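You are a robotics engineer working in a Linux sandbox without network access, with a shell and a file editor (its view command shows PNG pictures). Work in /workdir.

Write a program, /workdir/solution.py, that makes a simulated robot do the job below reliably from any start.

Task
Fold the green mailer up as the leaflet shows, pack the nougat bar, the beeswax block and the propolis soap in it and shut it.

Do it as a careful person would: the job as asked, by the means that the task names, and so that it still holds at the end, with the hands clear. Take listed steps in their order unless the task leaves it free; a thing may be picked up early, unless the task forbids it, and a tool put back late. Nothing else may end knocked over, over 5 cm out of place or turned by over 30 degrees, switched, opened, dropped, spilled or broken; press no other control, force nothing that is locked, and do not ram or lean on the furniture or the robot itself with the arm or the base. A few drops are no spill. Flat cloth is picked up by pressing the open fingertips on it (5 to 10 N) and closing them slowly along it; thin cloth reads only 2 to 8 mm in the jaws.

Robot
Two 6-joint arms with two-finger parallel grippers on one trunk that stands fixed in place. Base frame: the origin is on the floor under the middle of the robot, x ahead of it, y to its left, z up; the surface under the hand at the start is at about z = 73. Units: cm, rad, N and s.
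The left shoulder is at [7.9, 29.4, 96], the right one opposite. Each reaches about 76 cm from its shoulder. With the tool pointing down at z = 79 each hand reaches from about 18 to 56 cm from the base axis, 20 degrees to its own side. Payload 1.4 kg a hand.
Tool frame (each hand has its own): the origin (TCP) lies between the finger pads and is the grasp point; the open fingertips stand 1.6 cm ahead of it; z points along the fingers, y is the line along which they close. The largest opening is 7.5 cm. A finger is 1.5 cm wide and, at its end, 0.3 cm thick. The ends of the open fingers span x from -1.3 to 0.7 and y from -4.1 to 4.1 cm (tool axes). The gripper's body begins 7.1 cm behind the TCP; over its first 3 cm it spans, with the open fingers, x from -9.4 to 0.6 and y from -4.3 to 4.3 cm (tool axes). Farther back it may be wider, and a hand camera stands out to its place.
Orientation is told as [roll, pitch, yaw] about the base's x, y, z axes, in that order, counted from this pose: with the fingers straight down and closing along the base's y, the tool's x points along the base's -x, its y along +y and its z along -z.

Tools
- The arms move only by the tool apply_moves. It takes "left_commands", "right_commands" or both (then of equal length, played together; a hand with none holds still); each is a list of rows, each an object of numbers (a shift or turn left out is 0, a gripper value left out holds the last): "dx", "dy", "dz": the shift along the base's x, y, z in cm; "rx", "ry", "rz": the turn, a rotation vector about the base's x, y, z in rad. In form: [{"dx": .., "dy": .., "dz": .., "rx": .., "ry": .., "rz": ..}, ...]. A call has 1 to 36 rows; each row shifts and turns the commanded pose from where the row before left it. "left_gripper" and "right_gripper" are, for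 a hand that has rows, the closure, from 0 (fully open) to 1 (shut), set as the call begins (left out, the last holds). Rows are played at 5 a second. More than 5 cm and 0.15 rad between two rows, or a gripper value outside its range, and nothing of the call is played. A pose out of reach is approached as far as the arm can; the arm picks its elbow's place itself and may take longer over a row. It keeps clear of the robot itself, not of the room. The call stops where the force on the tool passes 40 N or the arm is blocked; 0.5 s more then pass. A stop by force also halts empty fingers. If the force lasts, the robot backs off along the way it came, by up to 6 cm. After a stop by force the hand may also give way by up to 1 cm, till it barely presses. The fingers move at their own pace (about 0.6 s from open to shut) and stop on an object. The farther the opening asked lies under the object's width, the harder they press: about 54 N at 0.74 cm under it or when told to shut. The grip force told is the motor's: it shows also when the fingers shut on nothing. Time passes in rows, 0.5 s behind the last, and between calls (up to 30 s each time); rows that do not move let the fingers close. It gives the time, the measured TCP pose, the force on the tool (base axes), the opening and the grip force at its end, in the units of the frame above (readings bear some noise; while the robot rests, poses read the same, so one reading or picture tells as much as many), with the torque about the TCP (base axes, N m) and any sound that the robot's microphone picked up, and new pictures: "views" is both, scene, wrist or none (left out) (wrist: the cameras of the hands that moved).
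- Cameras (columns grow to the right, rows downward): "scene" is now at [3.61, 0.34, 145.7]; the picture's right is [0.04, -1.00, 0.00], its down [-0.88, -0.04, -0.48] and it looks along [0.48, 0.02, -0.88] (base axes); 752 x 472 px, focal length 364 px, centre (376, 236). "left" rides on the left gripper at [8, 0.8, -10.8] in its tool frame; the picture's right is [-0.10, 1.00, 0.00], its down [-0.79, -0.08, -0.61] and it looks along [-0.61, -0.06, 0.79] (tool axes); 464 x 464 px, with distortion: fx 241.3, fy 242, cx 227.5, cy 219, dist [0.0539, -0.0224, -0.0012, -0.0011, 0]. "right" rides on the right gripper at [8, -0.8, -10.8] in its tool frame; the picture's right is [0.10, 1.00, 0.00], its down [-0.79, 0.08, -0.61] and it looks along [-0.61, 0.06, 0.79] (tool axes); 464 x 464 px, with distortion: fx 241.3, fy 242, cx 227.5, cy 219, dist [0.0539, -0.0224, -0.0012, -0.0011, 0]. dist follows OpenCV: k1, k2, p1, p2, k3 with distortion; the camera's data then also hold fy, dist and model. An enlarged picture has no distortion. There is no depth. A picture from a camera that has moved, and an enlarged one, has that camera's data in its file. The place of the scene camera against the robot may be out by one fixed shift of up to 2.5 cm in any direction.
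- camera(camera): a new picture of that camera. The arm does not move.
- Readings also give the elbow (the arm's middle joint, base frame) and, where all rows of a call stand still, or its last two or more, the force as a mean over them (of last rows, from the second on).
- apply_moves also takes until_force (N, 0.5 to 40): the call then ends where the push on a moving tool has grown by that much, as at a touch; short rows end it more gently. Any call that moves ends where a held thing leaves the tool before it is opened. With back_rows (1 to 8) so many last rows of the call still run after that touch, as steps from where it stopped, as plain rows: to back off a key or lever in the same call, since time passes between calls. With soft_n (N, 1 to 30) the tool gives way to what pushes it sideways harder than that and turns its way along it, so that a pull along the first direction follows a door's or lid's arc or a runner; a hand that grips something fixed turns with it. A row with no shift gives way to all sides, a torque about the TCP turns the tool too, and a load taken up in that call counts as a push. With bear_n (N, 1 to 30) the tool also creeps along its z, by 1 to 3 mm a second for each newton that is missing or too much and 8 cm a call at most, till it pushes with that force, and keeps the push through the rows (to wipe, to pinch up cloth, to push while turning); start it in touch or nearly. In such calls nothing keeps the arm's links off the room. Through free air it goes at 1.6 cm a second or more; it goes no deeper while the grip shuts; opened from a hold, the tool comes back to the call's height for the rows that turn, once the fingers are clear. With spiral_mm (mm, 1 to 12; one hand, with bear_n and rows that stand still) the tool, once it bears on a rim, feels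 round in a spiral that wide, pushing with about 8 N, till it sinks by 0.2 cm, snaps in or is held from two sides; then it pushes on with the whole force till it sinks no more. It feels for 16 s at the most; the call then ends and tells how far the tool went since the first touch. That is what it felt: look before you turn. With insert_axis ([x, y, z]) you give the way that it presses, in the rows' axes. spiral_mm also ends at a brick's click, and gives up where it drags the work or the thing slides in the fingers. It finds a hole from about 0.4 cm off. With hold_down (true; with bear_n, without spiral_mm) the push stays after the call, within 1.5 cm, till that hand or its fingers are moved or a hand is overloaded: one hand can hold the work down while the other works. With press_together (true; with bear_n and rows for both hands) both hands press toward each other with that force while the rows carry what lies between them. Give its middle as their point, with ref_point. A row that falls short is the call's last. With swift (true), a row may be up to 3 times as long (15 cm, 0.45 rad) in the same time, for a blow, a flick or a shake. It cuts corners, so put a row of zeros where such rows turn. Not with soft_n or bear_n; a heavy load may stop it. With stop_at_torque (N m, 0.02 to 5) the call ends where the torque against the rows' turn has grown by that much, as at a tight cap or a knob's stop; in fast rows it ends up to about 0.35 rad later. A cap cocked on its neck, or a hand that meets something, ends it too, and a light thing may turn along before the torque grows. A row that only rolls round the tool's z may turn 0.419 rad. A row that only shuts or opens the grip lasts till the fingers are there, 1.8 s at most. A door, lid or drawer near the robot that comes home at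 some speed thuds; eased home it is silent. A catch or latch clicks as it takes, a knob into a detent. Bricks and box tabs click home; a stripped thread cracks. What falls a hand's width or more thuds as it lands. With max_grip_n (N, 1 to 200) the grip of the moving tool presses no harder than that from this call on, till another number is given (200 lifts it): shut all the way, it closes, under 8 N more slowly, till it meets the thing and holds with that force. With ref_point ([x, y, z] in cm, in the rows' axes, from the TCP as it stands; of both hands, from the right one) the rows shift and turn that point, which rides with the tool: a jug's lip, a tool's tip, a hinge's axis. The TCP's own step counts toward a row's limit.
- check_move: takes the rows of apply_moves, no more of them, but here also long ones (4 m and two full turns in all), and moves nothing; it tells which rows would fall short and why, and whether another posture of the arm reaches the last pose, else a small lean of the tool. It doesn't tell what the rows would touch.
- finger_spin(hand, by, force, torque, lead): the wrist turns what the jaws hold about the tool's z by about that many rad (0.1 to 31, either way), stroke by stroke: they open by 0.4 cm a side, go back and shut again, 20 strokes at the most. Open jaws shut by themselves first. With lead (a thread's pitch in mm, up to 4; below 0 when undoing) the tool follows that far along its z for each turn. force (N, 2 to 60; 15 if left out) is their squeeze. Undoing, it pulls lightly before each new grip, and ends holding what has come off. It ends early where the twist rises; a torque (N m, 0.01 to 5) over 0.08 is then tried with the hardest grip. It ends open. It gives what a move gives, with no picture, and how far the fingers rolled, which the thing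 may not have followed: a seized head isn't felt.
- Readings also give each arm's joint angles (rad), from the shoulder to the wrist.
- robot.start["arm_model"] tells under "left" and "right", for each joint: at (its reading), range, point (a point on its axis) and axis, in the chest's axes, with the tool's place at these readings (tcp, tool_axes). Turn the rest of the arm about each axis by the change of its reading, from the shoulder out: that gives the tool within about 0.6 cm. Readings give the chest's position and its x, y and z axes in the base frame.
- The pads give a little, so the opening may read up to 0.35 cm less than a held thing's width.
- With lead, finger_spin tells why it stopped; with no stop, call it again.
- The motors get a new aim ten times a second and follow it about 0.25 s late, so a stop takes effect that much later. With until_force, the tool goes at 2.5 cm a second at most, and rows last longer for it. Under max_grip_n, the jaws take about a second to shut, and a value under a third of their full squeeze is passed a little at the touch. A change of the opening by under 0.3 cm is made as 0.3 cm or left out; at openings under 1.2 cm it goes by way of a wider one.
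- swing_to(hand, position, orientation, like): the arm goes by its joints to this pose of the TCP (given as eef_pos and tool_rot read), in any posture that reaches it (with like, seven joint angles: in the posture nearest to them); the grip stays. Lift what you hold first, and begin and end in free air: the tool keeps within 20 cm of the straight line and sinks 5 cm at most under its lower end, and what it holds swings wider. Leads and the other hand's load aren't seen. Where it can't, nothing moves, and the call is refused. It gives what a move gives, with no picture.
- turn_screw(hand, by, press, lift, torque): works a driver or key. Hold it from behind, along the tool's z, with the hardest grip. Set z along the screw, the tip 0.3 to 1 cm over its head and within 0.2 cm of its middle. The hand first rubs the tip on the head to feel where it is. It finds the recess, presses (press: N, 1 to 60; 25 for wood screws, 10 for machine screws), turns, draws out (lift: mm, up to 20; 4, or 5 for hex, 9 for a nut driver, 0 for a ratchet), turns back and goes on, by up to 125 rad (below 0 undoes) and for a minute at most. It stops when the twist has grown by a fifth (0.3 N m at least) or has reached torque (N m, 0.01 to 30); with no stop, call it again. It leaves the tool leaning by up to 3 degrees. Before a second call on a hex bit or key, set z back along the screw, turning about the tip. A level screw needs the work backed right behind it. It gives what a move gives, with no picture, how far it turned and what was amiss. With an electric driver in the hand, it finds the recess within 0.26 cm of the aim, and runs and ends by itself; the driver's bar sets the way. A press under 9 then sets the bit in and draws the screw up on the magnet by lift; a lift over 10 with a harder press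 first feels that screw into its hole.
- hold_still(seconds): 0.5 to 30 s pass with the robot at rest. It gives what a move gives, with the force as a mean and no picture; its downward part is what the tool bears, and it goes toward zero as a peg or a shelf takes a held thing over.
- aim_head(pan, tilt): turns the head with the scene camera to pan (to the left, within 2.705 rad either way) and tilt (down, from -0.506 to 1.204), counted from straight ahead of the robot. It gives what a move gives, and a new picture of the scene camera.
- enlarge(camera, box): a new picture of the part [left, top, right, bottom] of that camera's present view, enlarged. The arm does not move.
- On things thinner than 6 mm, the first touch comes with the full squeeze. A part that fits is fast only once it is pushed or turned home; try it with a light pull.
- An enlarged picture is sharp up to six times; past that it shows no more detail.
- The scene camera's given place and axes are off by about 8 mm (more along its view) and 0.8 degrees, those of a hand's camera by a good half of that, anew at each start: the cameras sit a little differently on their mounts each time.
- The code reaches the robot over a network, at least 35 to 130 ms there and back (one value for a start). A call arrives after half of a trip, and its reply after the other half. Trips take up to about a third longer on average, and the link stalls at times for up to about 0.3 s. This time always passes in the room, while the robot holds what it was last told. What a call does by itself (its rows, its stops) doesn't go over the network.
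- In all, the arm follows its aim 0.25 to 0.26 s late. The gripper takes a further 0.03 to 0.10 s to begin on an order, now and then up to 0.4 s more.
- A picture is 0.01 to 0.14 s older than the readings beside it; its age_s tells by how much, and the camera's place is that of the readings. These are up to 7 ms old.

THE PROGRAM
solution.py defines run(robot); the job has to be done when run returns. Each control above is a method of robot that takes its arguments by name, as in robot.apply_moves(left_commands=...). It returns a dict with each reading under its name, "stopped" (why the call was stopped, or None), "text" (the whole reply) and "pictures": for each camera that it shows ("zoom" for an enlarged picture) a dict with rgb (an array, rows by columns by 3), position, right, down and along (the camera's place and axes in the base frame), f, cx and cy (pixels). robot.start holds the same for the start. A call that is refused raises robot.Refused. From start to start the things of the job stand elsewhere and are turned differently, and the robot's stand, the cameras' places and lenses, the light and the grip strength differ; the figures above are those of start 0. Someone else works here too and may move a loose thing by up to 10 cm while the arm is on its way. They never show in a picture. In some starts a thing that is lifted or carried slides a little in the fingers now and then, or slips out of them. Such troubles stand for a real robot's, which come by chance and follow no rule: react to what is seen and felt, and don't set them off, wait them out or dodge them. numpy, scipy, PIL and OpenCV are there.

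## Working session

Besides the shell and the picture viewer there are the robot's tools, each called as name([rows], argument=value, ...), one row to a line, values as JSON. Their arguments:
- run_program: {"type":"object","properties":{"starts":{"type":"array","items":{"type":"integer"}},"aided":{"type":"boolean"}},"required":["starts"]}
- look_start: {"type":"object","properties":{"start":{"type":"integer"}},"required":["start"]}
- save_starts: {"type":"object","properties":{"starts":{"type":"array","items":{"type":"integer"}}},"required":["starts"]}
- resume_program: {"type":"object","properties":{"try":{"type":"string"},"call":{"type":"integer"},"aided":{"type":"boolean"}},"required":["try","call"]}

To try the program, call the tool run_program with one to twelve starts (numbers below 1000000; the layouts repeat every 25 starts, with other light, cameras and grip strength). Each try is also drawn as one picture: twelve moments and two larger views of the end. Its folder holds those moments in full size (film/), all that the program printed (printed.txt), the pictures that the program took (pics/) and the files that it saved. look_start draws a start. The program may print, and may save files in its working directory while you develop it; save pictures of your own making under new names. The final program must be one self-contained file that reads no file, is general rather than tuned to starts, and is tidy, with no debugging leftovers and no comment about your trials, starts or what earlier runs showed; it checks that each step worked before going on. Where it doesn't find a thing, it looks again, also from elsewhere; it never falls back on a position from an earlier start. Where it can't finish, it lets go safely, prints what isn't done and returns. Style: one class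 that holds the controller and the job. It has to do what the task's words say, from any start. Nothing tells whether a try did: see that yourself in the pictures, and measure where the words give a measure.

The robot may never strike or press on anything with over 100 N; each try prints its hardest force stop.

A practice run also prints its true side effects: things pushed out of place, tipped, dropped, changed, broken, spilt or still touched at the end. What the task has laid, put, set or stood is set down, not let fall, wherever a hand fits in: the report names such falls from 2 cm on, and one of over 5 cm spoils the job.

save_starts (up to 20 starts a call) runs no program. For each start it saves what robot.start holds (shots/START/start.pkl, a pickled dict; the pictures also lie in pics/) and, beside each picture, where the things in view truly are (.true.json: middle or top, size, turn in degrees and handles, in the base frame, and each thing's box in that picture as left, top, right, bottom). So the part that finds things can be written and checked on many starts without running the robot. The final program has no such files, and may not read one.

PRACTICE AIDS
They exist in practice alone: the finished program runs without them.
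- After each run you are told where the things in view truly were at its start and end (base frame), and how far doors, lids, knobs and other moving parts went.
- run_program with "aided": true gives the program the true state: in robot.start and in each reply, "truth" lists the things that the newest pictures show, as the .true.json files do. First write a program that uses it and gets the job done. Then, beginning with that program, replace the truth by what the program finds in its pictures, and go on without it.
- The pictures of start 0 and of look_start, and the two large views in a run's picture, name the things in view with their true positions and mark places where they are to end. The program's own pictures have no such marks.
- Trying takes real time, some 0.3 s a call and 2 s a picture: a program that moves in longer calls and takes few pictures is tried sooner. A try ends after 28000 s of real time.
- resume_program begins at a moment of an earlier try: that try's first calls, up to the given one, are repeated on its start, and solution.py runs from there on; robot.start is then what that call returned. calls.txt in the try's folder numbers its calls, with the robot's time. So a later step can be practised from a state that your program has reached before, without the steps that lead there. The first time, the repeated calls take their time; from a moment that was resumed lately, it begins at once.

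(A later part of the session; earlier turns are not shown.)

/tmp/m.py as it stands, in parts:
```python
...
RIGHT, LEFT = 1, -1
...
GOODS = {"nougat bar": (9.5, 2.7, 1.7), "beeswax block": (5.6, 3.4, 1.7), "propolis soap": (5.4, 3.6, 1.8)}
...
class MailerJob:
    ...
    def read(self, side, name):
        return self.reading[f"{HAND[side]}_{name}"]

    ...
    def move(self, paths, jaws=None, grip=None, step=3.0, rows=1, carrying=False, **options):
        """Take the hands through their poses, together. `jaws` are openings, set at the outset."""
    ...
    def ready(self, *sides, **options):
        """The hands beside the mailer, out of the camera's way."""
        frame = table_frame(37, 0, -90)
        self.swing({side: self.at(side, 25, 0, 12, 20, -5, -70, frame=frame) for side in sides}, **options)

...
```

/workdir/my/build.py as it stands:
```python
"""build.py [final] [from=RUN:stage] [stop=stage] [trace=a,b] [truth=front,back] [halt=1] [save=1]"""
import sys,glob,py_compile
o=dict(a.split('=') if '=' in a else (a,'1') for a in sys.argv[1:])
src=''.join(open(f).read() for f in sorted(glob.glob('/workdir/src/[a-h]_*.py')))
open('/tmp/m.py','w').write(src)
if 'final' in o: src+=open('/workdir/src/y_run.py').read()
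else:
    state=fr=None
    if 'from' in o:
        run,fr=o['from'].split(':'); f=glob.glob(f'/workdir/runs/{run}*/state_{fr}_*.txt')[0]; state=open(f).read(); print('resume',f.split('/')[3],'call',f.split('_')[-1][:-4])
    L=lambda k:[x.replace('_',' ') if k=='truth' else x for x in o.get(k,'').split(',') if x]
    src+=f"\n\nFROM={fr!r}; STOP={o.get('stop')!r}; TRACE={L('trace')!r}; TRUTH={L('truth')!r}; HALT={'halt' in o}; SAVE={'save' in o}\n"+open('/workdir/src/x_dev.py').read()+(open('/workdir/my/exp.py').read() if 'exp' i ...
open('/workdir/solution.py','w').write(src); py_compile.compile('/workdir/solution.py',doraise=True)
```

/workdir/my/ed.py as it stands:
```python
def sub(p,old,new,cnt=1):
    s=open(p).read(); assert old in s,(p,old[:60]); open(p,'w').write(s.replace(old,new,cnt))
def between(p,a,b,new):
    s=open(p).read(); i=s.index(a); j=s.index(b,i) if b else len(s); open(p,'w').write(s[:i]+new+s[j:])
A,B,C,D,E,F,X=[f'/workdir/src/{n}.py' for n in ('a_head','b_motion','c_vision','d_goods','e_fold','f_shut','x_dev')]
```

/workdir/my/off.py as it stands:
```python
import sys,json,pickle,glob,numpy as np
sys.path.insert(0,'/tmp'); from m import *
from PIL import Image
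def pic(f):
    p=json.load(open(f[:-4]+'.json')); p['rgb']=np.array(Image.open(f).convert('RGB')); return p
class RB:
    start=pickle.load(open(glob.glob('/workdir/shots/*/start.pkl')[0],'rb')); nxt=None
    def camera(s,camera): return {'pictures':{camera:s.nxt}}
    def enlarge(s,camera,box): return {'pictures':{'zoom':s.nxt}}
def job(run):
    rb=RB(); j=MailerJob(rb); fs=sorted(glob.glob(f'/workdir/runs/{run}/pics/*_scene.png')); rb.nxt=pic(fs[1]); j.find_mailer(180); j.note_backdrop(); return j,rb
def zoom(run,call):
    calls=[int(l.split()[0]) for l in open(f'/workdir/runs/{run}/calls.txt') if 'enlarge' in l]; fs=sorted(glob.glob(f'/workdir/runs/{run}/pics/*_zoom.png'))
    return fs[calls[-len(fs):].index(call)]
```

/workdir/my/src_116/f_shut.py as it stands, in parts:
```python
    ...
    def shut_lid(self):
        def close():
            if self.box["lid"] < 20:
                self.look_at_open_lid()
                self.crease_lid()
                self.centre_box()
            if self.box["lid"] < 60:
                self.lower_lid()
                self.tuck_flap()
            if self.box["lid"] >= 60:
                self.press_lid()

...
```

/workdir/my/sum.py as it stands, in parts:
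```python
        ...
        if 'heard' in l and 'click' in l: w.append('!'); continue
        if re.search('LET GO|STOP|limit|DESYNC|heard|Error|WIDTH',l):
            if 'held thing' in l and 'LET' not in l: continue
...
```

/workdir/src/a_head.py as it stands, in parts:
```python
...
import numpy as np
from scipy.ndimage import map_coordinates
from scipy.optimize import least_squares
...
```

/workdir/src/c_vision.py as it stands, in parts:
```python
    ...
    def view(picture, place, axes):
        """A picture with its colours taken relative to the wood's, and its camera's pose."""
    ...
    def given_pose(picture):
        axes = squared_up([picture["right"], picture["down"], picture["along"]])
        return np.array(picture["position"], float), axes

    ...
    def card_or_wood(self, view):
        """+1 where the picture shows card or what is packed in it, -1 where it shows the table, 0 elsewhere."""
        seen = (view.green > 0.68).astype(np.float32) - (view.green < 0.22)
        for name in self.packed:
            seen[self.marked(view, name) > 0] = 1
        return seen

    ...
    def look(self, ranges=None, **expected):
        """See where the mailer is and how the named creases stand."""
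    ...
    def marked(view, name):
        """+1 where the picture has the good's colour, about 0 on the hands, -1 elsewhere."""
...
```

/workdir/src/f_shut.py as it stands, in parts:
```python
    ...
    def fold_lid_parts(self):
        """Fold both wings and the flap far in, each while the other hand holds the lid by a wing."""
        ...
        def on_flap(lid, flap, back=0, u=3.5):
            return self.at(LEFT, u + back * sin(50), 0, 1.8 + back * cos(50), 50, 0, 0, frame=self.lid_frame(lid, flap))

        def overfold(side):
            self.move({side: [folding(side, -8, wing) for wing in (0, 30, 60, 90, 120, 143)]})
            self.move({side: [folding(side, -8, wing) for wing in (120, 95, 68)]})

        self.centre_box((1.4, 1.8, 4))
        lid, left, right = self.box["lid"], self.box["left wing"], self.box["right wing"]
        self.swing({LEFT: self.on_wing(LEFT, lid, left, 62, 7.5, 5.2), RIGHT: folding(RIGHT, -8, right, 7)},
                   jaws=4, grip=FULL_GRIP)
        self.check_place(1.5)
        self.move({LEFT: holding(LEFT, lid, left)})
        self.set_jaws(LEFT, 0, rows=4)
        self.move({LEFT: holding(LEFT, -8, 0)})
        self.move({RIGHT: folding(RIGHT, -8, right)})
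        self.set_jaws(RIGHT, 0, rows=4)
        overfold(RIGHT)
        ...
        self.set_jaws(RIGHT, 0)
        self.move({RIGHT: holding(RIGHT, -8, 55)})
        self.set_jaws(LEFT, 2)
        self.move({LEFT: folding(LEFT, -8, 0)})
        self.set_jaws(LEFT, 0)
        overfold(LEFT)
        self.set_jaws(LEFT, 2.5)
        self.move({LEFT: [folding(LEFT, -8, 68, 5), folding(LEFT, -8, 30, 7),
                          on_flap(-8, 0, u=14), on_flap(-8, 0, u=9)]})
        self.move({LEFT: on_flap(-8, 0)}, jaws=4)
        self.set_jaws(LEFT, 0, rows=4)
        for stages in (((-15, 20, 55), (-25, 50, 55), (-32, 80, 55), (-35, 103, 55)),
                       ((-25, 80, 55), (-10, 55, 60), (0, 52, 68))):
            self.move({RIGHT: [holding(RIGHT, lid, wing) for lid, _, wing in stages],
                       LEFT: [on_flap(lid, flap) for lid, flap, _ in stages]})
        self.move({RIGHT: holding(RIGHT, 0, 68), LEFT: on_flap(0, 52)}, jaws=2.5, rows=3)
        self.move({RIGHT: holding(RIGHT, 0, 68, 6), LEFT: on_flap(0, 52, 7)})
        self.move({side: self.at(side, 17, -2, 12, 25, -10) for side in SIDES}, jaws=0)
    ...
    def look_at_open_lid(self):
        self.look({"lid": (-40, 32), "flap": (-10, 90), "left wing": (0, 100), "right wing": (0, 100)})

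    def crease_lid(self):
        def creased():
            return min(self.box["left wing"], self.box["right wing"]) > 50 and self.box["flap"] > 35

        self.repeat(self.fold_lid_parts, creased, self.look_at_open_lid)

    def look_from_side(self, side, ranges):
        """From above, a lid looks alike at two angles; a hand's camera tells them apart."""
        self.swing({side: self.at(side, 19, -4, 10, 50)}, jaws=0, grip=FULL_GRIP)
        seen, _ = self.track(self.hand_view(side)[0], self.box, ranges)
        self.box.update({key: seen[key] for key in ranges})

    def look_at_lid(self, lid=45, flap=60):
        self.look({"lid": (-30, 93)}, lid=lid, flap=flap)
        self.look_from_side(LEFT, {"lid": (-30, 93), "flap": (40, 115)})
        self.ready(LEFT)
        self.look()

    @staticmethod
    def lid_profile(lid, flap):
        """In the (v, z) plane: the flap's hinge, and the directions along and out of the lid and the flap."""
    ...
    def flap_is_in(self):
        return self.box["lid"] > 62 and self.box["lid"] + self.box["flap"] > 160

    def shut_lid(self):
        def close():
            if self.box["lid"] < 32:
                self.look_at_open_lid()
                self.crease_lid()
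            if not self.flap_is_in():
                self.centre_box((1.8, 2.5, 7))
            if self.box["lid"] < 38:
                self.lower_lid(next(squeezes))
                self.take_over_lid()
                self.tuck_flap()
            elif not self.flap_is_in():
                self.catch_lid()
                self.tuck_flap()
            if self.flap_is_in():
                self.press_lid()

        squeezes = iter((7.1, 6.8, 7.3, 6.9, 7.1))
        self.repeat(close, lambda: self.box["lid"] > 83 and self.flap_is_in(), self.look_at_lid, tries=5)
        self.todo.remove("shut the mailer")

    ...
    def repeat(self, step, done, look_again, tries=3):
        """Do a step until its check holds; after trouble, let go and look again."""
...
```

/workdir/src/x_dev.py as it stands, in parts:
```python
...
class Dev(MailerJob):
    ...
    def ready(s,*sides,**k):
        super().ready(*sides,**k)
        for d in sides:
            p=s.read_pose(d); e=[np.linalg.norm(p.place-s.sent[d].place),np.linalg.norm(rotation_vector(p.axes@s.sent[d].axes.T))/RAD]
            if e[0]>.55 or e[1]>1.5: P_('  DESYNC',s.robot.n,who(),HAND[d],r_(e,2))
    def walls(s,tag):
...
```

run_program(starts=[300,305,309,318,302,306], aided=true)

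```text
start 300: the program ran to its end; ended at 929 s after 602 calls; force stops 1, the hardest at 40 N; side effects: none; picture: runs/161_start300/film.png
truly, at the start (base frame, cm): green mailer middle [33.2, 1.4, 73.1], turned -114.0 degrees; nougat bar middle [45.2, 22.1, 73.8], turned -7.0 degrees; green mailer inside top [33.6, 1.3, 73.3], turned -114.0 degrees; beeswax block middle [60.1, 24.6, 73.8], turned -47.0 degrees; propolis soap middle [29.1, -28.7, 73.9], turned -76.0 degrees; green mailer right outer wall middle [28.9, -8.4, 73.1], turned to -0.0 degrees (shut 90.0, open 0.0); green mailer right back ear middle [35.5, -10.5, 73.1], turned to 0.0 degrees (shut 90.0, open 0.0); green mailer right wall top middle [27.8, -10.9, 73.1], turned to -0.0 degrees (shut 90.0, open 0.0); green mailer right inner wall middle [26.7, -13.3, 73.1], turned to 0.0 degrees (shut 90.0, open 0.0); green mailer right front ear middle [22.9, -4.9, 73.1], turned to -0.0 degrees (shut 90.0, open 0.0); green mailer right lid wing middle [42.4, -12.4, 73.1], turned to 0.0 degrees (shut 90.0, open 0.0); green mailer back wall middle [39.7, -1.4, 73.1], turned to -0.0 degrees (shut 90.0, open 0.0); green mailer front wall middle [26.8, 4.3, 73.1], turned to 0.0 degrees (shut 90.0, open 0.0); green mailer lid middle [46.0, -4.2, 73.1], turned to -0.0 degrees (shut 90.0, open 0.0); green mailer tuck flap middle [51.9, -6.8, 73.1], turned to -0.0 degrees (shut 90.0, open 0.0); green mailer left back ear middle [43.5, 7.8, 73.1], turned to 0.0 degrees (shut 90.0, open 0.0)
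truly, at the end (base frame, cm): green mailer middle [52.2, -7.0, 73.1], turned 43.0 degrees; nougat bar middle [50.0, -4.7, 74.1], turned 43.0 degrees; green mailer inside top [51.9, -6.7, 73.3], turned 43.0 degrees; beeswax block middle [49.9, -9.8, 74.1], turned 40.0 degrees; propolis soap middle [55.3, -5.5, 74.2], turned 43.0 degrees; green mailer left lid wing middle [42.7, -9.7, 82.5], turned to 10.8 degrees (shut 90.0, open 0.0); green mailer left wall top middle [46.3, -12.4, 77.9], turned to 94.3 degrees (shut 90.0, open 0.0); green mailer left outer wall middle [46.0, -12.7, 75.6], turned to 89.4 degrees (shut 90.0, open 0.0); green mailer left back ear middle [44.5, -10.5, 75.4], turned to 89.4 degrees (shut 90.0, open 0.0); green mailer tuck flap middle [49.9, -4.5, 88.3], turned to 49.7 degrees (shut 90.0, open 0.0); green mailer lid middle [49.0, -3.5, 82.4], turned to -3.5 degrees (shut 90.0, open 0.0); green mailer front wall middle [55.3, -10.4, 75.5], turned to 90.0 degrees (shut 90.0, open 0.0); green mailer back wall middle [49.0, -3.6, 75.6], turned to 91.2 degrees (shut 90.0, open 0.0); green mailer right lid wing middle [55.9, 1.0, 82.6], turned to 55.2 degrees (shut 90.0, open 0.0); green mailer right wall top middle [58.1, -1.5, 77.9], turned to 93.0 degrees (shut 90.0, open 0.0); green mailer right inner wall middle [57.8, -1.8, 75.6], turned to 86.2 degrees (shut 90.0, open 0.0)
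truly, parts that move: green mailer right outer wall turns from 90 (shut) to 0 (open) degrees: -0 at the start, -0 to 92.4 on the way, 89.4 at the end; green mailer right back ear turns from 90 (shut) to 0 (open) degrees: 0 at the start, -12.6 to 143.5 on the way, 88 at the end; green mailer right wall top turns from 90 (shut) to 0 (open) degrees: -0 at the start, -0 to 94.5 on the way, 93 at the end; green mailer right inner wall turns from 90 (shut) to 0 (open) degrees: 0 at the start, 0 to 110.4 on the way, 86.2 at the end; green mailer right front ear turns from 90 (shut) to 0 (open) degrees: -0 at the start, -11.6 to 140.1 on the way, 89.4 at the end; green mailer right lid wing turns from 90 (shut) to 0 (open) degrees: 0 at the start, -1.5 to 140 on the way, 55.2 at the end; green mailer back wall turns from 90 (shut) to 0 (open) degrees: -0 at the start, -0 to 141.4 on the way, 91.2 at the end; green mailer front wall turns from 90 (shut) to 0 (open) degrees: 0 at the start, 0 to 141 on the way, 90 at the end
trying again: the mailer is not to be seen
trying again: the mailer is not to be seen
trying again: a hand did not get where it should
trying again: a hand did not get where it should
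going on: a hand did not get where it should
trying again: a hand did not get where it should
going on: a hand did not get where it should
going on: a step did not work after several tries
trying again: a move was stopped (stopped in row 26 (left hand): the force on the tool passed its limit at 40 N (the readings are from after the stop); the commanded pose is now the measured one)
going on: a hand did not get where it should

start 305: the program ran to its end; ended at 853 s after 555 calls; force stops 0; side effects: none; picture: runs/161_start305/film.png
truly, at the start (base frame, cm): green mailer middle [28.6, 1.9, 73.1], turned -35.0 degrees; nougat bar middle [24.1, 32.1, 73.8], turned 110.0 degrees; green mailer inside top [28.8, 2.2, 73.3], turned -35.0 degrees; beeswax block middle [38.4, 32.1, 73.8], turned 17.0 degrees; propolis soap middle [19.1, -16.4, 73.9], turned 0.0 degrees; green mailer front wall middle [24.5, -3.8, 73.1], turned to 0.0 degrees (shut 90.0, open 0.0); green mailer back wall middle [32.6, 7.7, 73.1], turned to -0.0 degrees (shut 90.0, open 0.0); green mailer right front ear middle [32.7, -9.5, 73.1], turned to -0.0 degrees (shut 90.0, open 0.0); green mailer right outer wall middle [37.4, -4.3, 73.1], turned to -0.0 degrees (shut 90.0, open 0.0); green mailer left front ear middle [16.4, 2.0, 73.1], turned to -0.0 degrees (shut 90.0, open 0.0); green mailer left outer wall middle [19.8, 8.1, 73.1], turned to -0.0 degrees (shut 90.0, open 0.0); green mailer right wall top middle [39.6, -5.8, 73.1], turned to -0.0 degrees (shut 90.0, open 0.0); green mailer right back ear middle [40.7, 1.8, 73.1], turned to 0.0 degrees (shut 90.0, open 0.0); green mailer left back ear middle [24.4, 13.3, 73.1], turned to 0.0 degrees (shut 90.0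, open 0.0); green mailer left wall top middle [17.5, 9.7, 73.1], turned to -0.0 degrees (shut 90.0, open 0.0); green mailer right inner wall middle [41.8, -7.3, 73.1], turned to 0.0 degrees (shut 90.0, open 0.0)
truly, at the end (base frame, cm): green mailer middle [37.1, -0.3, 73.1], turned -92.0 degrees; green mailer right wall top middle [36.9, -8.3, 77.9], turned to 92.6 degrees (shut 90.0, open 0.0); green mailer left wall top middle [37.3, 7.7, 77.9], turned to 94.8 degrees (shut 90.0, open 0.0); green mailer right outer wall middle [36.8, -8.7, 75.6], turned to 89.4 degrees (shut 90.0, open 0.0); green mailer right inner wall middle [36.9, -8.0, 75.6], turned to 86.6 degrees (shut 90.0, open 0.0); green mailer right lid wing middle [36.9, -7.6, 76.1], turned to 88.5 degrees (shut 90.0, open 0.0); green mailer right front ear middle [34.2, -8.3, 75.4], turned to 89.3 degrees (shut 90.0, open 0.0); green mailer left outer wall middle [37.3, 8.0, 75.6], turned to 89.4 degrees (shut 90.0, open 0.0); green mailer left front ear middle [34.6, 7.8, 75.4], turned to 89.3 degrees (shut 90.0, open 0.0); green mailer left inner wall middle [37.3, 7.3, 75.6], turned to 84.4 degrees (shut 90.0, open 0.0); green mailer left lid wing middle [37.3, 6.9, 76.1], turned to 88.5 degrees (shut 90.0, open 0.0); green mailer lid middle [37.2, -0.3, 77.8], turned to 90.4 degrees (shut 90.0, open 0.0); green mailer back wall middle [41.7, -0.5, 75.6], turned to 91.2 degrees (shut 90.0, open 0.0); green mailer tuck flap middle [32.7, -0.2, 75.6], turned to 89.1 degrees (shut 90.0, open 0.0); green mailer front wall middle [32.4, -0.2, 75.5], turned to 89.3 degrees (shut 90.0, open 0.0); leaflet middle [69.4, 3.3, 86.3], turned -100.0 degrees
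truly, parts that move: green mailer front wall turns from 90 (shut) to 0 (open) degrees: 0 at the start, 0 to 141 on the way, 89.3 at the end; green mailer back wall turns from 90 (shut) to 0 (open) degrees: -0 at the start, -0 to 139.1 on the way, 91.2 at the end; green mailer right front ear turns from 90 (shut) to 0 (open) degrees: -0 at the start, -12.4 to 140.1 on the way, 89.3 at the end; green mailer right outer wall turns from 90 (shut) to 0 (open) degrees: -0 at the start, -0 to 91.5 on the way, 89.4 at the end; green mailer left front ear turns from 90 (shut) to 0 (open) degrees: -0 at the start, -12.4 to 142.3 on the way, 89.3 at the end; green mailer left outer wall turns from 90 (shut) to 0 (open) degrees: -0 at the start, -0 to 90.6 on the way, 89.4 at the end; green mailer right wall top turns from 90 (shut) to 0 (open) degrees: -0 at the start, -0.3 to 94.1 on the way, 92.6 at the end; green mailer right back ear turns from 90 (shut) to 0 (open) degrees: 0 at the start, -7.4 to 135.3 on the way, 89.2 at the end
trying again: a move was stopped (stopped in row 9 (right hand): the held thing left the tool; the commanded pose is now the measured one)
trying again: a move was stopped (stopped in row 1 (right hand): the held thing left the tool; the commanded pose is now the measured one)

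start 309: the program ran to its end; ended at 736 s after 481 calls; force stops 0; side effects: none; picture: runs/161_start309/film.png
truly, at the start (base frame, cm): green mailer middle [51.2, 11.7, 73.1], turned 64.0 degrees; nougat bar middle [48.0, 30.2, 73.8], turned -8.0 degrees; green mailer inside top [50.8, 11.8, 73.3], turned 64.0 degrees; beeswax block middle [48.7, 41.6, 73.8], turned -50.0 degrees; propolis soap middle [40.2, -19.7, 73.9], turned -135.0 degrees; green mailer tuck flap middle [32.7, 20.5, 73.1], turned to -0.0 degrees (shut 90.0, open 0.0); green mailer left lid wing middle [34.7, 9.7, 73.1], turned to 0.0 degrees (shut 90.0, open 0.0); green mailer left inner wall middle [44.2, -2.9, 73.1], turned to 0.0 degrees (shut 90.0, open 0.0); green mailer left back ear middle [40.7, 5.7, 73.1], turned to 0.0 degrees (shut 90.0, open 0.0); green mailer lid middle [38.6, 17.7, 73.1], turned to -0.0 degrees (shut 90.0, open 0.0); green mailer right lid wing middle [42.4, 25.7, 73.1], turned to 0.0 degrees (shut 90.0, open 0.0); green mailer left wall top middle [45.4, -0.5, 73.1], turned to -0.0 degrees (shut 90.0, open 0.0); green mailer left outer wall middle [46.5, 2.0, 73.1], turned to -0.0 degrees (shut 90.0, open 0.0); green mailer back wall middle [44.8, 14.7, 73.1], turned to -0.0 degrees (shut 90.0, open 0.0); green mailer right back ear middle [49.3, 23.6, 73.1], turned to 0.0 degrees (shut 90.0, open 0.0); green mailer left front ear middle [53.1, -0.3, 73.1], turned to -0.0 degrees (shut 90.0, open 0.0)
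truly, at the end (base frame, cm): green mailer middle [38.2, -0.6, 73.1], turned -85.0 degrees; green mailer right wall top middle [38.9, -8.6, 77.9], turned to 94.6 degrees (shut 90.0, open 0.0); green mailer left wall top middle [37.5, 7.4, 77.9], turned to 94.0 degrees (shut 90.0, open 0.0); green mailer right outer wall middle [38.9, -8.9, 75.6], turned to 89.4 degrees (shut 90.0, open 0.0); green mailer right front ear middle [36.2, -8.8, 75.4], turned to 89.3 degrees (shut 90.0, open 0.0); green mailer left outer wall middle [37.5, 7.7, 75.6], turned to 89.4 degrees (shut 90.0, open 0.0); green mailer right inner wall middle [38.9, -8.2, 75.6], turned to 84.6 degrees (shut 90.0, open 0.0); green mailer right lid wing middle [38.9, -7.8, 76.1], turned to 88.6 degrees (shut 90.0, open 0.0); green mailer left inner wall middle [37.6, 7.0, 75.6], turned to 85.2 degrees (shut 90.0, open 0.0); green mailer left front ear middle [34.9, 7.1, 75.4], turned to 89.3 degrees (shut 90.0, open 0.0); green mailer left lid wing middle [37.7, 6.6, 76.1], turned to 88.6 degrees (shut 90.0, open 0.0); green mailer lid middle [38.3, -0.6, 77.8], turned to 91.4 degrees (shut 90.0, open 0.0); green mailer tuck flap middle [33.9, -1.0, 75.5], turned to 88.1 degrees (shut 90.0, open 0.0); green mailer front wall middle [33.6, -1.0, 75.5], turned to 89.4 degrees (shut 90.0, open 0.0); green mailer back wall middle [42.8, -0.2, 75.6], turned to 91.1 degrees (shut 90.0, open 0.0); leaflet middle [81.0, 17.3, 86.3], turned -101.0 degrees
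truly, parts that move: green mailer tuck flap turns from 90 (shut) to 0 (open) degrees: -0 at the start, -16.2 to 127.8 on the way, 88.1 at the end; green mailer left lid wing turns from 90 (shut) to 0 (open) degrees: 0 at the start, -2.8 to 134.6 on the way, 88.6 at the end; green mailer left inner wall turns from 90 (shut) to 0 (open) degrees: 0 at the start, 0 to 110.4 on the way, 85.2 at the end; green mailer left back ear turns from 90 (shut) to 0 (open) degrees: 0 at the start, -8.7 to 141.8 on the way, 89.3 at the end; green mailer lid turns from 90 (shut) to 0 (open) degrees: -0 at the start, -42 to 91.4 on the way, 91.4 at the end; green mailer right lid wing turns from 90 (shut) to 0 (open) degrees: 0 at the start, -4.3 to 140.9 on the way, 88.6 at the end; green mailer left wall top turns from 90 (shut) to 0 (open) degrees: -0 at the start, -0.8 to 99.5 on the way, 94 at the end; green mailer left outer wall turns from 90 (shut) to 0 (open) degrees: -0 at the start, -6.3 to 90.6 on the way, 89.4 at the end

start 318: the program ran to its end; ended at 695 s after 463 calls; force stops 0; side effects: none; picture: runs/161_start318/film.png
truly, at the start (base frame, cm): green mailer middle [47.8, -5.4, 73.1], turned 9.0 degrees; nougat bar middle [63.6, 17.9, 73.8], turned -167.0 degrees; green mailer inside top [47.7, -5.0, 73.3], turned 9.0 degrees; beeswax block middle [50.0, 23.9, 73.8], turned -156.0 degrees; propolis soap middle [42.7, -33.5, 73.9], turned 118.0 degrees; green mailer left lid wing middle [36.9, 7.1, 73.1], turned to 0.0 degrees (shut 90.0, open 0.0); green mailer left front ear middle [38.9, -13.7, 73.1], turned to -0.0 degrees (shut 90.0, open 0.0); green mailer left back ear middle [36.9, -0.1, 73.1], turned to 0.0 degrees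 (shut 90.0, open 0.0); green mailer tuck flap middle [44.8, 14.8, 73.1], turned to -0.0 degrees (shut 90.0, open 0.0); green mailer front wall middle [48.8, -12.4, 73.1], turned to 0.0 degrees (shut 90.0, open 0.0); green mailer lid middle [45.7, 8.4, 73.1], turned to -0.0 degrees (shut 90.0, open 0.0); green mailer left outer wall middle [37.1, -7.0, 73.1], turned to -0.0 degrees (shut 90.0, open 0.0); green mailer left wall top middle [34.4, -7.4, 73.1], turned to -0.0 degrees (shut 90.0, open 0.0); green mailer left inner wall middle [31.8, -7.8, 73.1], turned to 0.0 degrees (shut 90.0, open 0.0); green mailer back wall middle [46.7, 1.6, 73.1], turned to -0.0 degrees (shut 90.0, open 0.0); green mailer right lid wing middle [54.5, 9.7, 73.1], turned to 0.0 degrees (shut 90.0, open 0.0)
truly, at the end (base frame, cm): green mailer middle [39.5, 0.1, 73.1], turned -89.0 degrees; green mailer left wall top middle [39.3, 8.1, 77.9], turned to 93.9 degrees (shut 90.0, open 0.0); green mailer left outer wall middle [39.3, 8.4, 75.6], turned to 89.4 degrees (shut 90.0, open 0.0); green mailer right wall top middle [39.6, -7.9, 77.9], turned to 93.2 degrees (shut 90.0, open 0.0); green mailer left front ear middle [36.6, 8.1, 75.4], turned to 89.3 degrees (shut 90.0, open 0.0); green mailer left inner wall middle [39.3, 7.7, 75.6], turned to 85.3 degrees (shut 90.0, open 0.0); green mailer left lid wing middle [39.4, 7.3, 76.2], turned to 88.5 degrees (shut 90.0, open 0.0); green mailer right outer wall middle [39.6, -8.3, 75.6], turned to 89.4 degrees (shut 90.0, open 0.0); green mailer right front ear middle [36.9, -8.0, 75.4], turned to 89.3 degrees (shut 90.0, open 0.0); green mailer right inner wall middle [39.6, -7.5, 75.6], turned to 85.9 degrees (shut 90.0, open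 0.0); green mailer right lid wing middle [39.6, -7.1, 76.2], turned to 88.5 degrees (shut 90.0, open 0.0); green mailer lid middle [39.5, 0.1, 77.9], turned to 89.8 degrees (shut 90.0, open 0.0); green mailer tuck flap middle [35.1, 0.0, 75.8], turned to 89.7 degrees (shut 90.0, open 0.0); green mailer front wall middle [34.8, 0.0, 75.5], turned to 89.5 degrees (shut 90.0, open 0.0); green mailer back wall middle [44.1, 0.2, 75.6], turned to 91.0 degrees (shut 90.0, open 0.0)
truly, parts that move: green mailer left lid wing turns from 90 (shut) to 0 (open) degrees: 0 at the start, -2.3 to 133.9 on the way, 88.5 at the end; green mailer left front ear turns from 90 (shut) to 0 (open) degrees: -0 at the start, -10.4 to 144.4 on the way, 89.3 at the end; green mailer left back ear turns from 90 (shut) to 0 (open) degrees: 0 at the start, -4.9 to 136.7 on the way, 89.3 at the end; green mailer tuck flap turns from 90 (shut) to 0 (open) degrees: -0 at the start, -16.4 to 129.4 on the way, 89.7 at the end; green mailer front wall turns from 90 (shut) to 0 (open) degrees: 0 at the start, 0 to 140.4 on the way, 89.5 at the end; green mailer lid turns from 90 (shut) to 0 (open) degrees: -0 at the start, -37.6 to 89.8 on the way, 89.8 at the end; green mailer left outer wall turns from 90 (shut) to 0 (open) degrees: -0 at the start, -0 to 90.6 on the way, 89.4 at the end; green mailer left wall top turns from 90 (shut) to 0 (open) degrees: -0 at the start, -0 to 99.6 on the way, 93.9 at the end

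start 302: the program ran to its end; ended at 722 s after 453 calls; force stops 0; side effects: none; picture: runs/161_start302/film.png
truly, at the start (base frame, cm): green mailer middle [43.4, -0.5, 73.1], turned -132.0 degrees; nougat bar middle [49.7, 27.1, 73.8], turned -130.0 degrees; green mailer inside top [43.7, -0.8, 73.3], turned -132.0 degrees; beeswax block middle [37.2, 15.2, 73.8], turned -52.0 degrees; propolis soap middle [36.7, -27.3, 73.9], turned -41.0 degrees; green mailer right inner wall middle [32.7, -12.6, 73.1], turned to 0.0 degrees (shut 90.0, open 0.0); green mailer front wall middle [38.2, 4.1, 73.1], turned to 0.0 degrees (shut 90.0, open 0.0); green mailer right wall top middle [34.4, -10.6, 73.1], turned to -0.0 degrees (shut 90.0, open 0.0); green mailer left front ear middle [44.9, 11.5, 73.1], turned to -0.0 degrees (shut 90.0, open 0.0); green mailer right outer wall middle [36.3, -8.6, 73.1], turned to -0.0 degrees (shut 90.0, open 0.0); green mailer right front ear middle [31.7, -3.4, 73.1], turned to -0.0 degrees (shut 90.0, open 0.0); green mailer right back ear middle [41.9, -12.6, 73.1], turned to 0.0 degrees (shut 90.0, open 0.0); green mailer left outer wall middle [50.6, 7.5, 73.1], turned to -0.0 degrees (shut 90.0, open 0.0); green mailer right lid wing middle [47.9, -16.5, 73.1], turned to 0.0 degrees (shut 90.0, open 0.0); green mailer left wall top middle [52.4, 9.5, 73.1], turned to -0.0 degrees (shut 90.0, open 0.0); green mailer back wall middle [48.7, -5.3, 73.1], turned to -0.0 degrees (shut 90.0, open 0.0)
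truly, at the end (base frame, cm): green mailer middle [39.7, -0.1, 73.1], turned -97.0 degrees; green mailer left wall top middle [40.7, 7.9, 77.9], turned to 94.1 degrees (shut 90.0, open 0.0); green mailer right wall top middle [38.6, -8.0, 77.9], turned to 92.7 degrees (shut 90.0, open 0.0); green mailer left front ear middle [38.0, 8.2, 75.4], turned to 89.3 degrees (shut 90.0, open 0.0); green mailer left outer wall middle [40.8, 8.2, 75.6], turned to 89.4 degrees (shut 90.0, open 0.0); green mailer right outer wall middle [38.6, -8.4, 75.6], turned to 89.4 degrees (shut 90.0, open 0.0); green mailer left inner wall middle [40.7, 7.5, 75.6], turned to 85.0 degrees (shut 90.0, open 0.0); green mailer left lid wing middle [40.7, 7.1, 76.1], turned to 88.6 degrees (shut 90.0, open 0.0); green mailer right inner wall middle [38.7, -7.7, 75.6], turned to 86.4 degrees (shut 90.0, open 0.0); green mailer right front ear middle [36.0, -7.7, 75.4], turned to 89.3 degrees (shut 90.0, open 0.0); green mailer right lid wing middle [38.8, -7.3, 76.0], turned to 88.6 degrees (shut 90.0, open 0.0); green mailer lid middle [39.7, -0.1, 77.7], turned to 91.5 degrees (shut 90.0, open 0.0); green mailer front wall middle [35.0, 0.5, 75.5], turned to 89.4 degrees (shut 90.0, open 0.0); green mailer tuck flap middle [35.3, 0.5, 75.5], turned to 87.9 degrees (shut 90.0, open 0.0); green mailer back wall middle [44.2, -0.7, 75.6], turned to 91.1 degrees (shut 90.0, open 0.0); leaflet middle [80.4, -14.6, 86.3], turned -94.0 degrees
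truly, parts that move: green mailer right inner wall turns from 90 (shut) to 0 (open) degrees: 0 at the start, 0 to 110.2 on the way, 86.4 at the end; green mailer front wall turns from 90 (shut) to 0 (open) degrees: 0 at the start, 0 to 140 on the way, 89.4 at the end; green mailer right wall top turns from 90 (shut) to 0 (open) degrees: -0 at the start, -0 to 94.6 on the way, 92.7 at the end; green mailer left front ear turns from 90 (shut) to 0 (open) degrees: -0 at the start, -9.8 to 145.3 on the way, 89.3 at the end; green mailer right outer wall turns from 90 (shut) to 0 (open) degrees: -0 at the start, -0 to 93 on the way, 89.4 at the end; green mailer right front ear turns from 90 (shut) to 0 (open) degrees: -0 at the start, -9.8 to 144.4 on the way, 89.3 at the end; green mailer right back ear turns from 90 (shut) to 0 (open) degrees: 0 at the start, -6.4 to 139 on the way, 88.1 at the end; green mailer left outer wall turns from 90 (shut) to 0 (open) degrees: -0 at the start, -0 to 90.6 on the way, 89.4 at the end

start 306: the program ran to its end; ended at 737 s after 495 calls; force stops 0; side effects: none; picture: runs/161_start306/film.png
truly, at the start (base frame, cm): green mailer middle [30.5, -4.7, 73.1], turned 51.0 degrees; nougat bar middle [28.1, 25.8, 73.8], turned 100.0 degrees; green mailer inside top [30.2, -4.5, 73.3], turned 51.0 degrees; beeswax block middle [52.2, 7.9, 73.8], turned -28.0 degrees; propolis soap middle [43.9, -29.2, 73.9], turned -72.0 degrees; green mailer front wall middle [35.9, -9.2, 73.1], turned to 0.0 degrees (shut 90.0, open 0.0); green mailer left front ear middle [29.5, -16.8, 73.1], turned to -0.0 degrees (shut 90.0, open 0.0); green mailer left outer wall middle [23.7, -13.1, 73.1], turned to -0.0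 degrees (shut 90.0, open 0.0); green mailer right back ear middle [31.5, 7.3, 73.1], turned to 0.0 degrees (shut 90.0, open 0.0); green mailer left wall top middle [22.0, -15.2, 73.1], turned to 0.0 degrees (shut 90.0, open 0.0); green mailer right lid wing middle [25.3, 11.0, 73.1], turned to 0.0 degrees (shut 90.0, open 0.0); green mailer right wall top middle [39.1, 5.7, 73.1], turned to -0.0 degrees (shut 90.0, open 0.0); green mailer right outer wall middle [37.3, 3.6, 73.1], turned to -0.0 degrees (shut 90.0, open 0.0); green mailer left inner wall middle [20.3, -17.2, 73.1], turned to 0.0 degrees (shut 90.0, open 0.0); green mailer right inner wall middle [40.7, 7.7, 73.1], turned to -0.0 degrees (shut 90.0, open 0.0); green mailer back wall middle [25.0, -0.3, 73.1], turned to -0.0 degrees (shut 90.0, open 0.0)
truly, at the end (base frame, cm): green mailer middle [39.6, 0.4, 73.1], turned -89.0 degrees; green mailer left wall top middle [39.5, 8.5, 77.9], turned to 94.2 degrees (shut 90.0, open 0.0); green mailer right wall top middle [39.7, -7.6, 77.9], turned to 93.9 degrees (shut 90.0, open 0.0); green mailer left outer wall middle [39.5, 8.8, 75.6], turned to 89.4 degrees (shut 90.0, open 0.0); green mailer left front ear middle [36.8, 8.4, 75.4], turned to 89.4 degrees (shut 90.0, open 0.0); green mailer right outer wall middle [39.7, -7.9, 75.6], turned to 89.4 degrees (shut 90.0, open 0.0); green mailer left inner wall middle [39.5, 8.1, 75.6], turned to 84.9 degrees (shut 90.0, open 0.0); green mailer left lid wing middle [39.6, 7.7, 76.2], turned to 88.5 degrees (shut 90.0, open 0.0); green mailer right front ear middle [37.0, -7.6, 75.4], turned to 89.4 degrees (shut 90.0, open 0.0); green mailer right inner wall middle [39.7, -7.2, 75.6], turned to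 85.2 degrees (shut 90.0, open 0.0); green mailer right lid wing middle [39.7, -6.8, 76.2], turned to 88.5 degrees (shut 90.0, open 0.0); green mailer lid middle [39.7, 0.4, 77.9], turned to 89.9 degrees (shut 90.0, open 0.0); green mailer tuck flap middle [35.2, 0.4, 75.8], turned to 89.6 degrees (shut 90.0, open 0.0); green mailer front wall middle [34.9, 0.4, 75.5], turned to 89.7 degrees (shut 90.0, open 0.0); green mailer back wall middle [44.2, 0.5, 75.6], turned to 90.8 degrees (shut 90.0, open 0.0); leaflet middle [69.4, -29.8, 86.3], turned -74.0 degrees
truly, parts that move: green mailer front wall turns from 90 (shut) to 0 (open) degrees: 0 at the start, 0 to 139.4 on the way, 89.7 at the end; green mailer left front ear turns from 90 (shut) to 0 (open) degrees: -0 at the start, -8.4 to 150.8 on the way, 89.4 at the end; green mailer left outer wall turns from 90 (shut) to 0 (open) degrees: -0 at the start, -0 to 90.6 on the way, 89.4 at the end; green mailer right back ear turns from 90 (shut) to 0 (open) degrees: 0 at the start, -1 to 132 on the way, 89.2 at the end; green mailer left wall top turns from 90 (shut) to 0 (open) degrees: 0 at the start, 0 to 99.6 on the way, 94.2 at the end; green mailer right lid wing turns from 90 (shut) to 0 (open) degrees: 0 at the start, -1.5 to 141.8 on the way, 88.5 at the end; green mailer right wall top turns from 90 (shut) to 0 (open) degrees: -0 at the start, -0.1 to 94.4 on the way, 93.9 at the end; green mailer right outer wall turns from 90 (shut) to 0 (open) degrees: -0 at the start, -0 to 91.8 on the way, 89.4 at the end
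```

```bash
cd /workdir && python my/sum.py 161 6
```

```text
# 161_start300 END 601 928.4 0 L=-4 T=50 Lt=94 Rt=93 r91.2/89.3 ! p91.2/89.2 ! p89.9/88.9
   fold_ends@127 DESYNC 150 fold_front_wall:1202 left [0.63,0.19]
   lock_sides@248 DESYNC 304 lock_side:1526 left [0.6,0.42]
    DESYNC 352 seat_sides:1552 left [0.84,0.29]
   pack_goods@353 DESYNC 362 lift_box_to:1277 left [0.81,0.18]
    DESYNC 382 pack:1609 left [0.76,0.28]
   shut_lid@442 DESYNC 444 lift_box_to:1274 left [0.8,0.43]
# 161_start302 END 452 721.0 0 L=92 Lt=94 Rt=93 r90.8/91.2 ! p90.2/90.8 ! p90.0/90.1
# 161_start305 END 554 852.9 0 L=90 Lt=95 Rt=93 r91.3/89.3 ! p91.2/89.0 ! p90.1/89.1
   lay_sideways@90 DESYNC 102 drag_blank:1126 right [0.56,0.26]
   fold_ends@137 DESYNC 160 fold_front_wall:1202 right [0.55,0.18]
   fold_ears_and_sides@197 DESYNC 241 fold:1392 right [0.56,0.32]
    DESYNC 251 lift_box_to:1277 right [0.59,0.32]
   lock_sides@268 DESYNC 326 lock_side:1526 right [0.55,0.43]
    DESYNC 336 lift_box_to:1277 right [0.57,0.49]
# 161_start306 END 494 737.0 0 L=90 T=90 Lt=94 Rt=94 r90.7/- ! p90.2/89.4 ! p90.1/88.9
# 161_start309 END 480 735.3 0 L=91 Lt=94 Rt=95 r91.7/90.3 ! p90.4/89.3 ! p90.2/89.1
   shut_lid@436 DESYNC 469 look_at_lid:1705 left [0.59,0.18]
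# 161_start318 END 462 694.5 0 L=90 T=90 Lt=94 Rt=93 r90.8/90.2 ! p90.6/89.7 ! p90.3/89.0
   pack_goods@329 DESYNC 358 pack:1609 left [0.56,0.45]
   shut_lid@418 DESYNC 451 look_at_lid:1705 left [0.58,0.54]
```

```bash
cd /workdir && sed -i 's/if e\[0\]>.55 or e\[1\]>1.5/if e[0]>1.2 or e[1]>2.5/' src/x_dev.py; sed -i "s/'LET GO|STOP|limit|DESYNC|heard|Error|WIDTH'/'LET GO|STOP|limit|heard|Error|WIDTH'/" my/sum.py; awk '/== crease_lid/{f=1} f' runs/161_start300/log.txt | grep -v DESYNC | cut -c1-150 | head -24; grep "LET GO" -B3 runs/161_start305/log.txt | cut -c1-130
```

```text
== crease_lid call 414 t 589.6
 L416 fold_lid_parts:1657 [40.7,0.2,-90.2] 0.95 d[0.2,-0.1,-0.2]
 L442 fold_lid_parts:1685 [41.3,-0.0,-90.9] 0.83 d[0.1,-0.0,-0.9] L=-23/-12 T=38/50 Lw=79/67 Rw=81/69
== shut_lid call 442 t 649.6
 L443 close:1821 [41.3,-0.0,-91.0] 0.87 d[0.1,-0.0,-1.0] L=-15/-12 T=-11/50 Lw=72/67 Rw=75/69
 L455 bring:1301 [39.7,-0.2,-90.2] 0.76 d[0.1,0.0,-0.2] T(-11/50)
 L459 fold_lid_parts:1657 [39.7,-0.1,-90.1] 0.74 d[0.1,0.1,-0.1] T(-11/50)
 LET GO 486 Failure('the mailer is not to be seen')
 LET GO 494 Failure('the mailer is not to be seen')
 L503 look_at_lid:1703 [52.6,0.8,-172.8] 0.85 d[-0.0,0.1,-179.8] L=9/-3 T(60/50) Lw(68/5) Rw(68/55)
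  STOP 504 look_from_side:1698 None ['row 13 (row 13: joint 4 at its end (1 is at the shoulder); short by 0.4 cm and 0.052 rad)']
  STOP 506 look_from_side:1698 None ['row 22 (row 22: joint 4 at its end (1 is at the shoulder); short by 0.3 cm and 0.052 rad)']
  side 0.78 d[-0.0,0.1,-179.8] L=48/-3 T=53/50 Lw(68/5) Rw(68/55)
 L511 look_at_lid:1706 [52.6,0.8,-173.2] 0.85 d[-0.0,0.1,179.8] L(48/-3) Lw(68/5) Rw(68/55)
  STOP 513 push_box_to:1290 None ['row 8 (row 8: joint 4,6 at its end (1 is at the shoulder); short by 0.5 cm and 0.105 rad)']
  STOP 516 push_box_to:1290 None ['row 1 (row 1: joint 6 at its end (1 is at the shoulder); short by 0.9 cm and 0.122 rad)']
  STOP 519 push_box_to:1290 None ['row 1 (row 1: joint 4,6 at its end (1 is at the shoulder); short by 0.4 cm and 0.087 rad)']
 LET GO 521 Failure('a hand did not get where it should')
  limit let_go:1862 left 5 0.5
  limit withdraw:1853 left 5 0.5
 L528 repeat:1883 [52.9,-2.0,-167.7] 0.88 d[-0.0,-0.0,-179.7] L(48/-3) Lw(68/5) Rw(68/55)
  STOP 529 push_box_to:1290 None ['row 32 (row 32: joint 4 at its end (1 is at the shoulder); short by 0.4 cm and 0.017 rad)']
  STOP 532 push_box_to:1290 None ['row 4 (row 4: joint 4 at its end (1 is at the shoulder); short by 0.4 cm and 0.035 rad)']
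  STOP 535 push_box_to:1290 None ['row 3 (row 3: joint 4 at its end (1 is at the shoulder); short by 0.4 cm and 0.052 rad)']
 G422 locate_good:889 pro [39.9,-37.0,15.0]  d[-0.6,-0.2,1.0] 
 G425 approach:955 pro [39.7,-37.0,15.0]  d[-0.8,-0.2,1.0] 
  STOP 429 pack:1602 stopped in row 9 (right hand): the held thing left the tool; the commanded pose is now the measured one []
 LET GO 431 Failure('a move was stopped (stopped in row 9 (right hand): the held thing left the tool; the commanded pose is now th
--
 G440 locate_good:889 pro [40.4,-30.4,40.0]  d[-0.5,-0.2,-4.0] 
 G443 approach:955 pro [40.0,-30.4,43.0]  d[-0.9,-0.2,-1.0] 
  STOP 447 pack:1602 stopped in row 1 (right hand): the held thing left the tool; the commanded pose is now the measured one []
 LET GO 449 Failure('a move was stopped (stopped in row 1 (right hand): the held thing left the tool; the commanded pose is now th
```

```bash
cd /workdir && python - <<'E'
exec(open('/workdir/my/off.py').read())
import subprocess
f=zoom('161_start300',442); print(f)
j,rb=job('161_start300'); p=pic(f); v=j.view(p,*j.given_pose(p))
j.packed=dict.fromkeys(GOODS)
s=j.card_or_wood(v)
a=np.hstack([p['rgb'],np.dstack([(s*127+128).astype(np.uint8)]*3)])
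Image.fromarray(a).resize((1400,int(1400*a.shape[0]/a.shape[1]))).save('my/m.png')
E
```

```text
/workdir/runs/161_start300/pics/484_zoom.png
```

View /workdir/my/m.png

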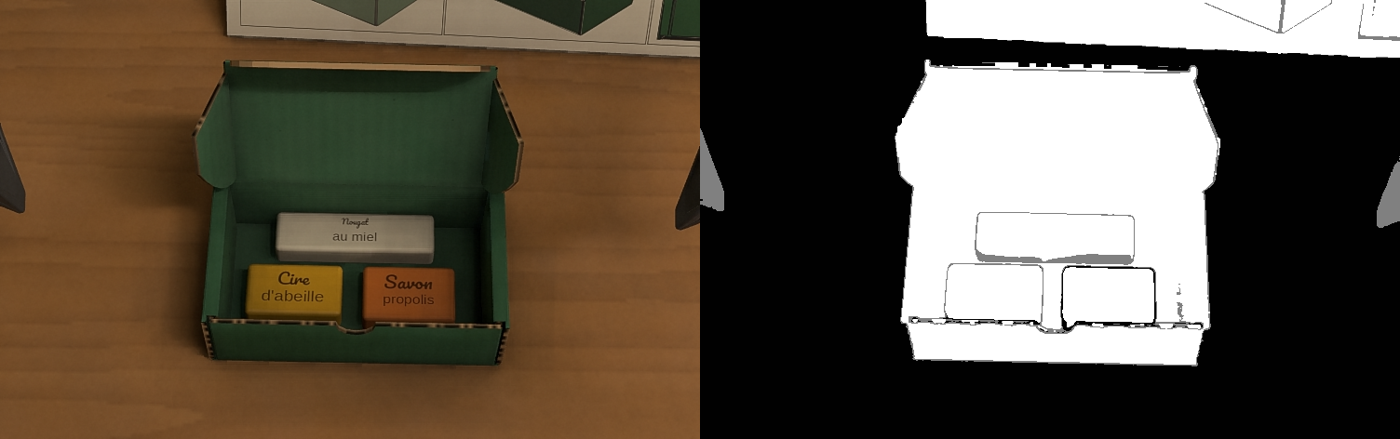

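```bash
cd /workdir && python - <<'E'
import os; os.chdir('/workdir'); exec(open('my/ed.py').read())
sub(A,'from scipy.ndimage import map_coordinates','from scipy.ndimage import binary_fill_holes, map_coordinates')
sub(C,'''        seen = (view.green > 0.68).astype(np.float32) - (view.green < 0.22)
        for name in self.packed:
            seen[self.marked(view, name) > 0] = 1
''','''        green = (view.green > 0.68).astype(np.float32)
        seen = green - (view.green < 0.22)
        enclosed = binary_fill_holes(cv2.morphologyEx(green, cv2.MORPH_CLOSE, np.ones((11, 11))))
        for name in self.packed:
            seen[enclosed & (self.marked(view, name) > 0)] = 1
''')
sub(F,'''        lid, left, right = self.box["lid"], self.box["left wing"], self.box["right wing"]
''','''        lid, flap, left, right = (self.box[key] for key in ("lid", "flap", "left wing", "right wing"))
''')
sub(F,'''on_flap(-8, 0, u=14), on_flap(-8, 0, u=9)]})
        self.move({LEFT: on_flap(-8, 0)}, jaws=4)''','''on_flap(-8, flap, u=14), on_flap(-8, flap, u=9)]})
        self.move({LEFT: on_flap(-8, flap)}, jaws=4)''')
sub(F,'''    def crease_lid(self):
        def creased():
            return min(self.box["left wing"], self.box["right wing"]) > 50 and self.box["flap"] > 35

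        self.repeat(self.fold_lid_parts, creased, self.look_at_open_lid)
''','''    def is_creased(self):
        return min(self.box["left wing"], self.box["right wing"]) > 50 and self.box["flap"] > 35

    def crease_lid(self):
        self.repeat(self.fold_lid_parts, self.is_creased, self.look_at_open_lid)
''')
sub(F,'''        self.look({"lid": (-40, 32), "flap": (-10, 90), "left wing": (0, 100), "right wing": (0, 100)})
''','''        ranges = {"lid": (-40, 32), "flap": (-10, 90)}
        self.look({**ranges, "left wing": (0, 100), "right wing": (0, 100)})
        if not self.is_creased():
            self.look_from_side(LEFT, ranges)
            self.ready(LEFT)
            self.look({"left wing": (0, 100), "right wing": (0, 100)})
''')
sub(F,'''            if self.box["lid"] < 32:
                self.look_at_open_lid()
                self.crease_lid()
            if not self.flap_is_in():''','''            if not self.flap_is_in():''')
sub(F,'''        squeezes = iter((7.1, 6.8, 7.3, 6.9, 7.1))
        self.repeat(close, lambda: self.box["lid"] > 83 and self.flap_is_in(), self.look_at_lid, tries=5)
''','''        def is_shut():
            return self.box["lid"] > 83 and self.flap_is_in() and not any(map(self.in_box, GOODS))

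        squeezes = iter((7.1, 6.8, 7.3, 6.9, 7.1))
        self.repeat(close, is_shut, self.look_at_lid, tries=5)
''')
sub(F,'''        self.ready(LEFT)
        self.look()

    @staticmethod
    def lid_profile''','''        self.ready(LEFT)
        self.look({"left wing": (0, 100), "right wing": (0, 100)} if self.box["lid"] < 32 else None)

    @staticmethod
    def lid_profile''')
sub(F,'''            if self.box["lid"] < 38:
                self.lower_lid''','''            if self.box["lid"] < 20:
                self.crease_lid()
            if self.box["lid"] < 38:
                self.lower_lid''')
E
sed -n '/def look_at_open_lid/,/def lid_profile/p;/def shut_lid/,/todo.remove/p' src/f_shut.py; cat > my/exp.py <<'E'
_sl=MailerJob.shut_lid
def shut_lid(s):
    s.look_at_open_lid(); s.fold_lid_parts()
    _sl(s)
Dev.shut_lid=shut_lid
E
python my/build.py from=161_start300:shut_lid exp
```

```text
    def look_at_open_lid(self):
        ranges = {"lid": (-40, 32), "flap": (-10, 90)}
        self.look({**ranges, "left wing": (0, 100), "right wing": (0, 100)})
        if not self.is_creased():
            self.look_from_side(LEFT, ranges)
            self.ready(LEFT)
            self.look({"left wing": (0, 100), "right wing": (0, 100)})

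    def is_creased(self):
        return min(self.box["left wing"], self.box["right wing"]) > 50 and self.box["flap"] > 35

    def crease_lid(self):
        self.repeat(self.fold_lid_parts, self.is_creased, self.look_at_open_lid)

    def look_from_side(self, side, ranges):
        """From above, a lid looks alike at two angles; a hand's camera tells them apart."""
        self.swing({side: self.at(side, 19, -4, 10, 50)}, jaws=0, grip=FULL_GRIP)
        seen, _ = self.track(self.hand_view(side)[0], self.box, ranges)
        self.box.update({key: seen[key] for key in ranges})

    def look_at_lid(self, lid=45, flap=60):
        self.look({"lid": (-30, 93)}, lid=lid, flap=flap)
        self.look_from_side(LEFT, {"lid": (-30, 93), "flap": (40, 115)})
        self.ready(LEFT)
        self.look({"left wing": (0, 100), "right wing": (0, 100)} if self.box["lid"] < 32 else None)

    @staticmethod
    def lid_profile(lid, flap):
    def shut_lid(self):
        def close():
            if not self.flap_is_in():
                self.centre_box((1.8, 2.5, 7))
            if self.box["lid"] < 20:
                self.crease_lid()
            if self.box["lid"] < 38:
                self.lower_lid(next(squeezes))
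                self.take_over_lid()
                self.tuck_flap()
            elif not self.flap_is_in():
                self.catch_lid()
                self.tuck_flap()
            if self.flap_is_in():
                self.press_lid()

        def is_shut():
            return self.box["lid"] > 83 and self.flap_is_in() and not any(map(self.in_box, GOODS))

        squeezes = iter((7.1, 6.8, 7.3, 6.9, 7.1))
        self.repeat(close, is_shut, self.look_at_lid, tries=5)
        self.todo.remove("shut the mailer")
resume 161_start300 call 442
```

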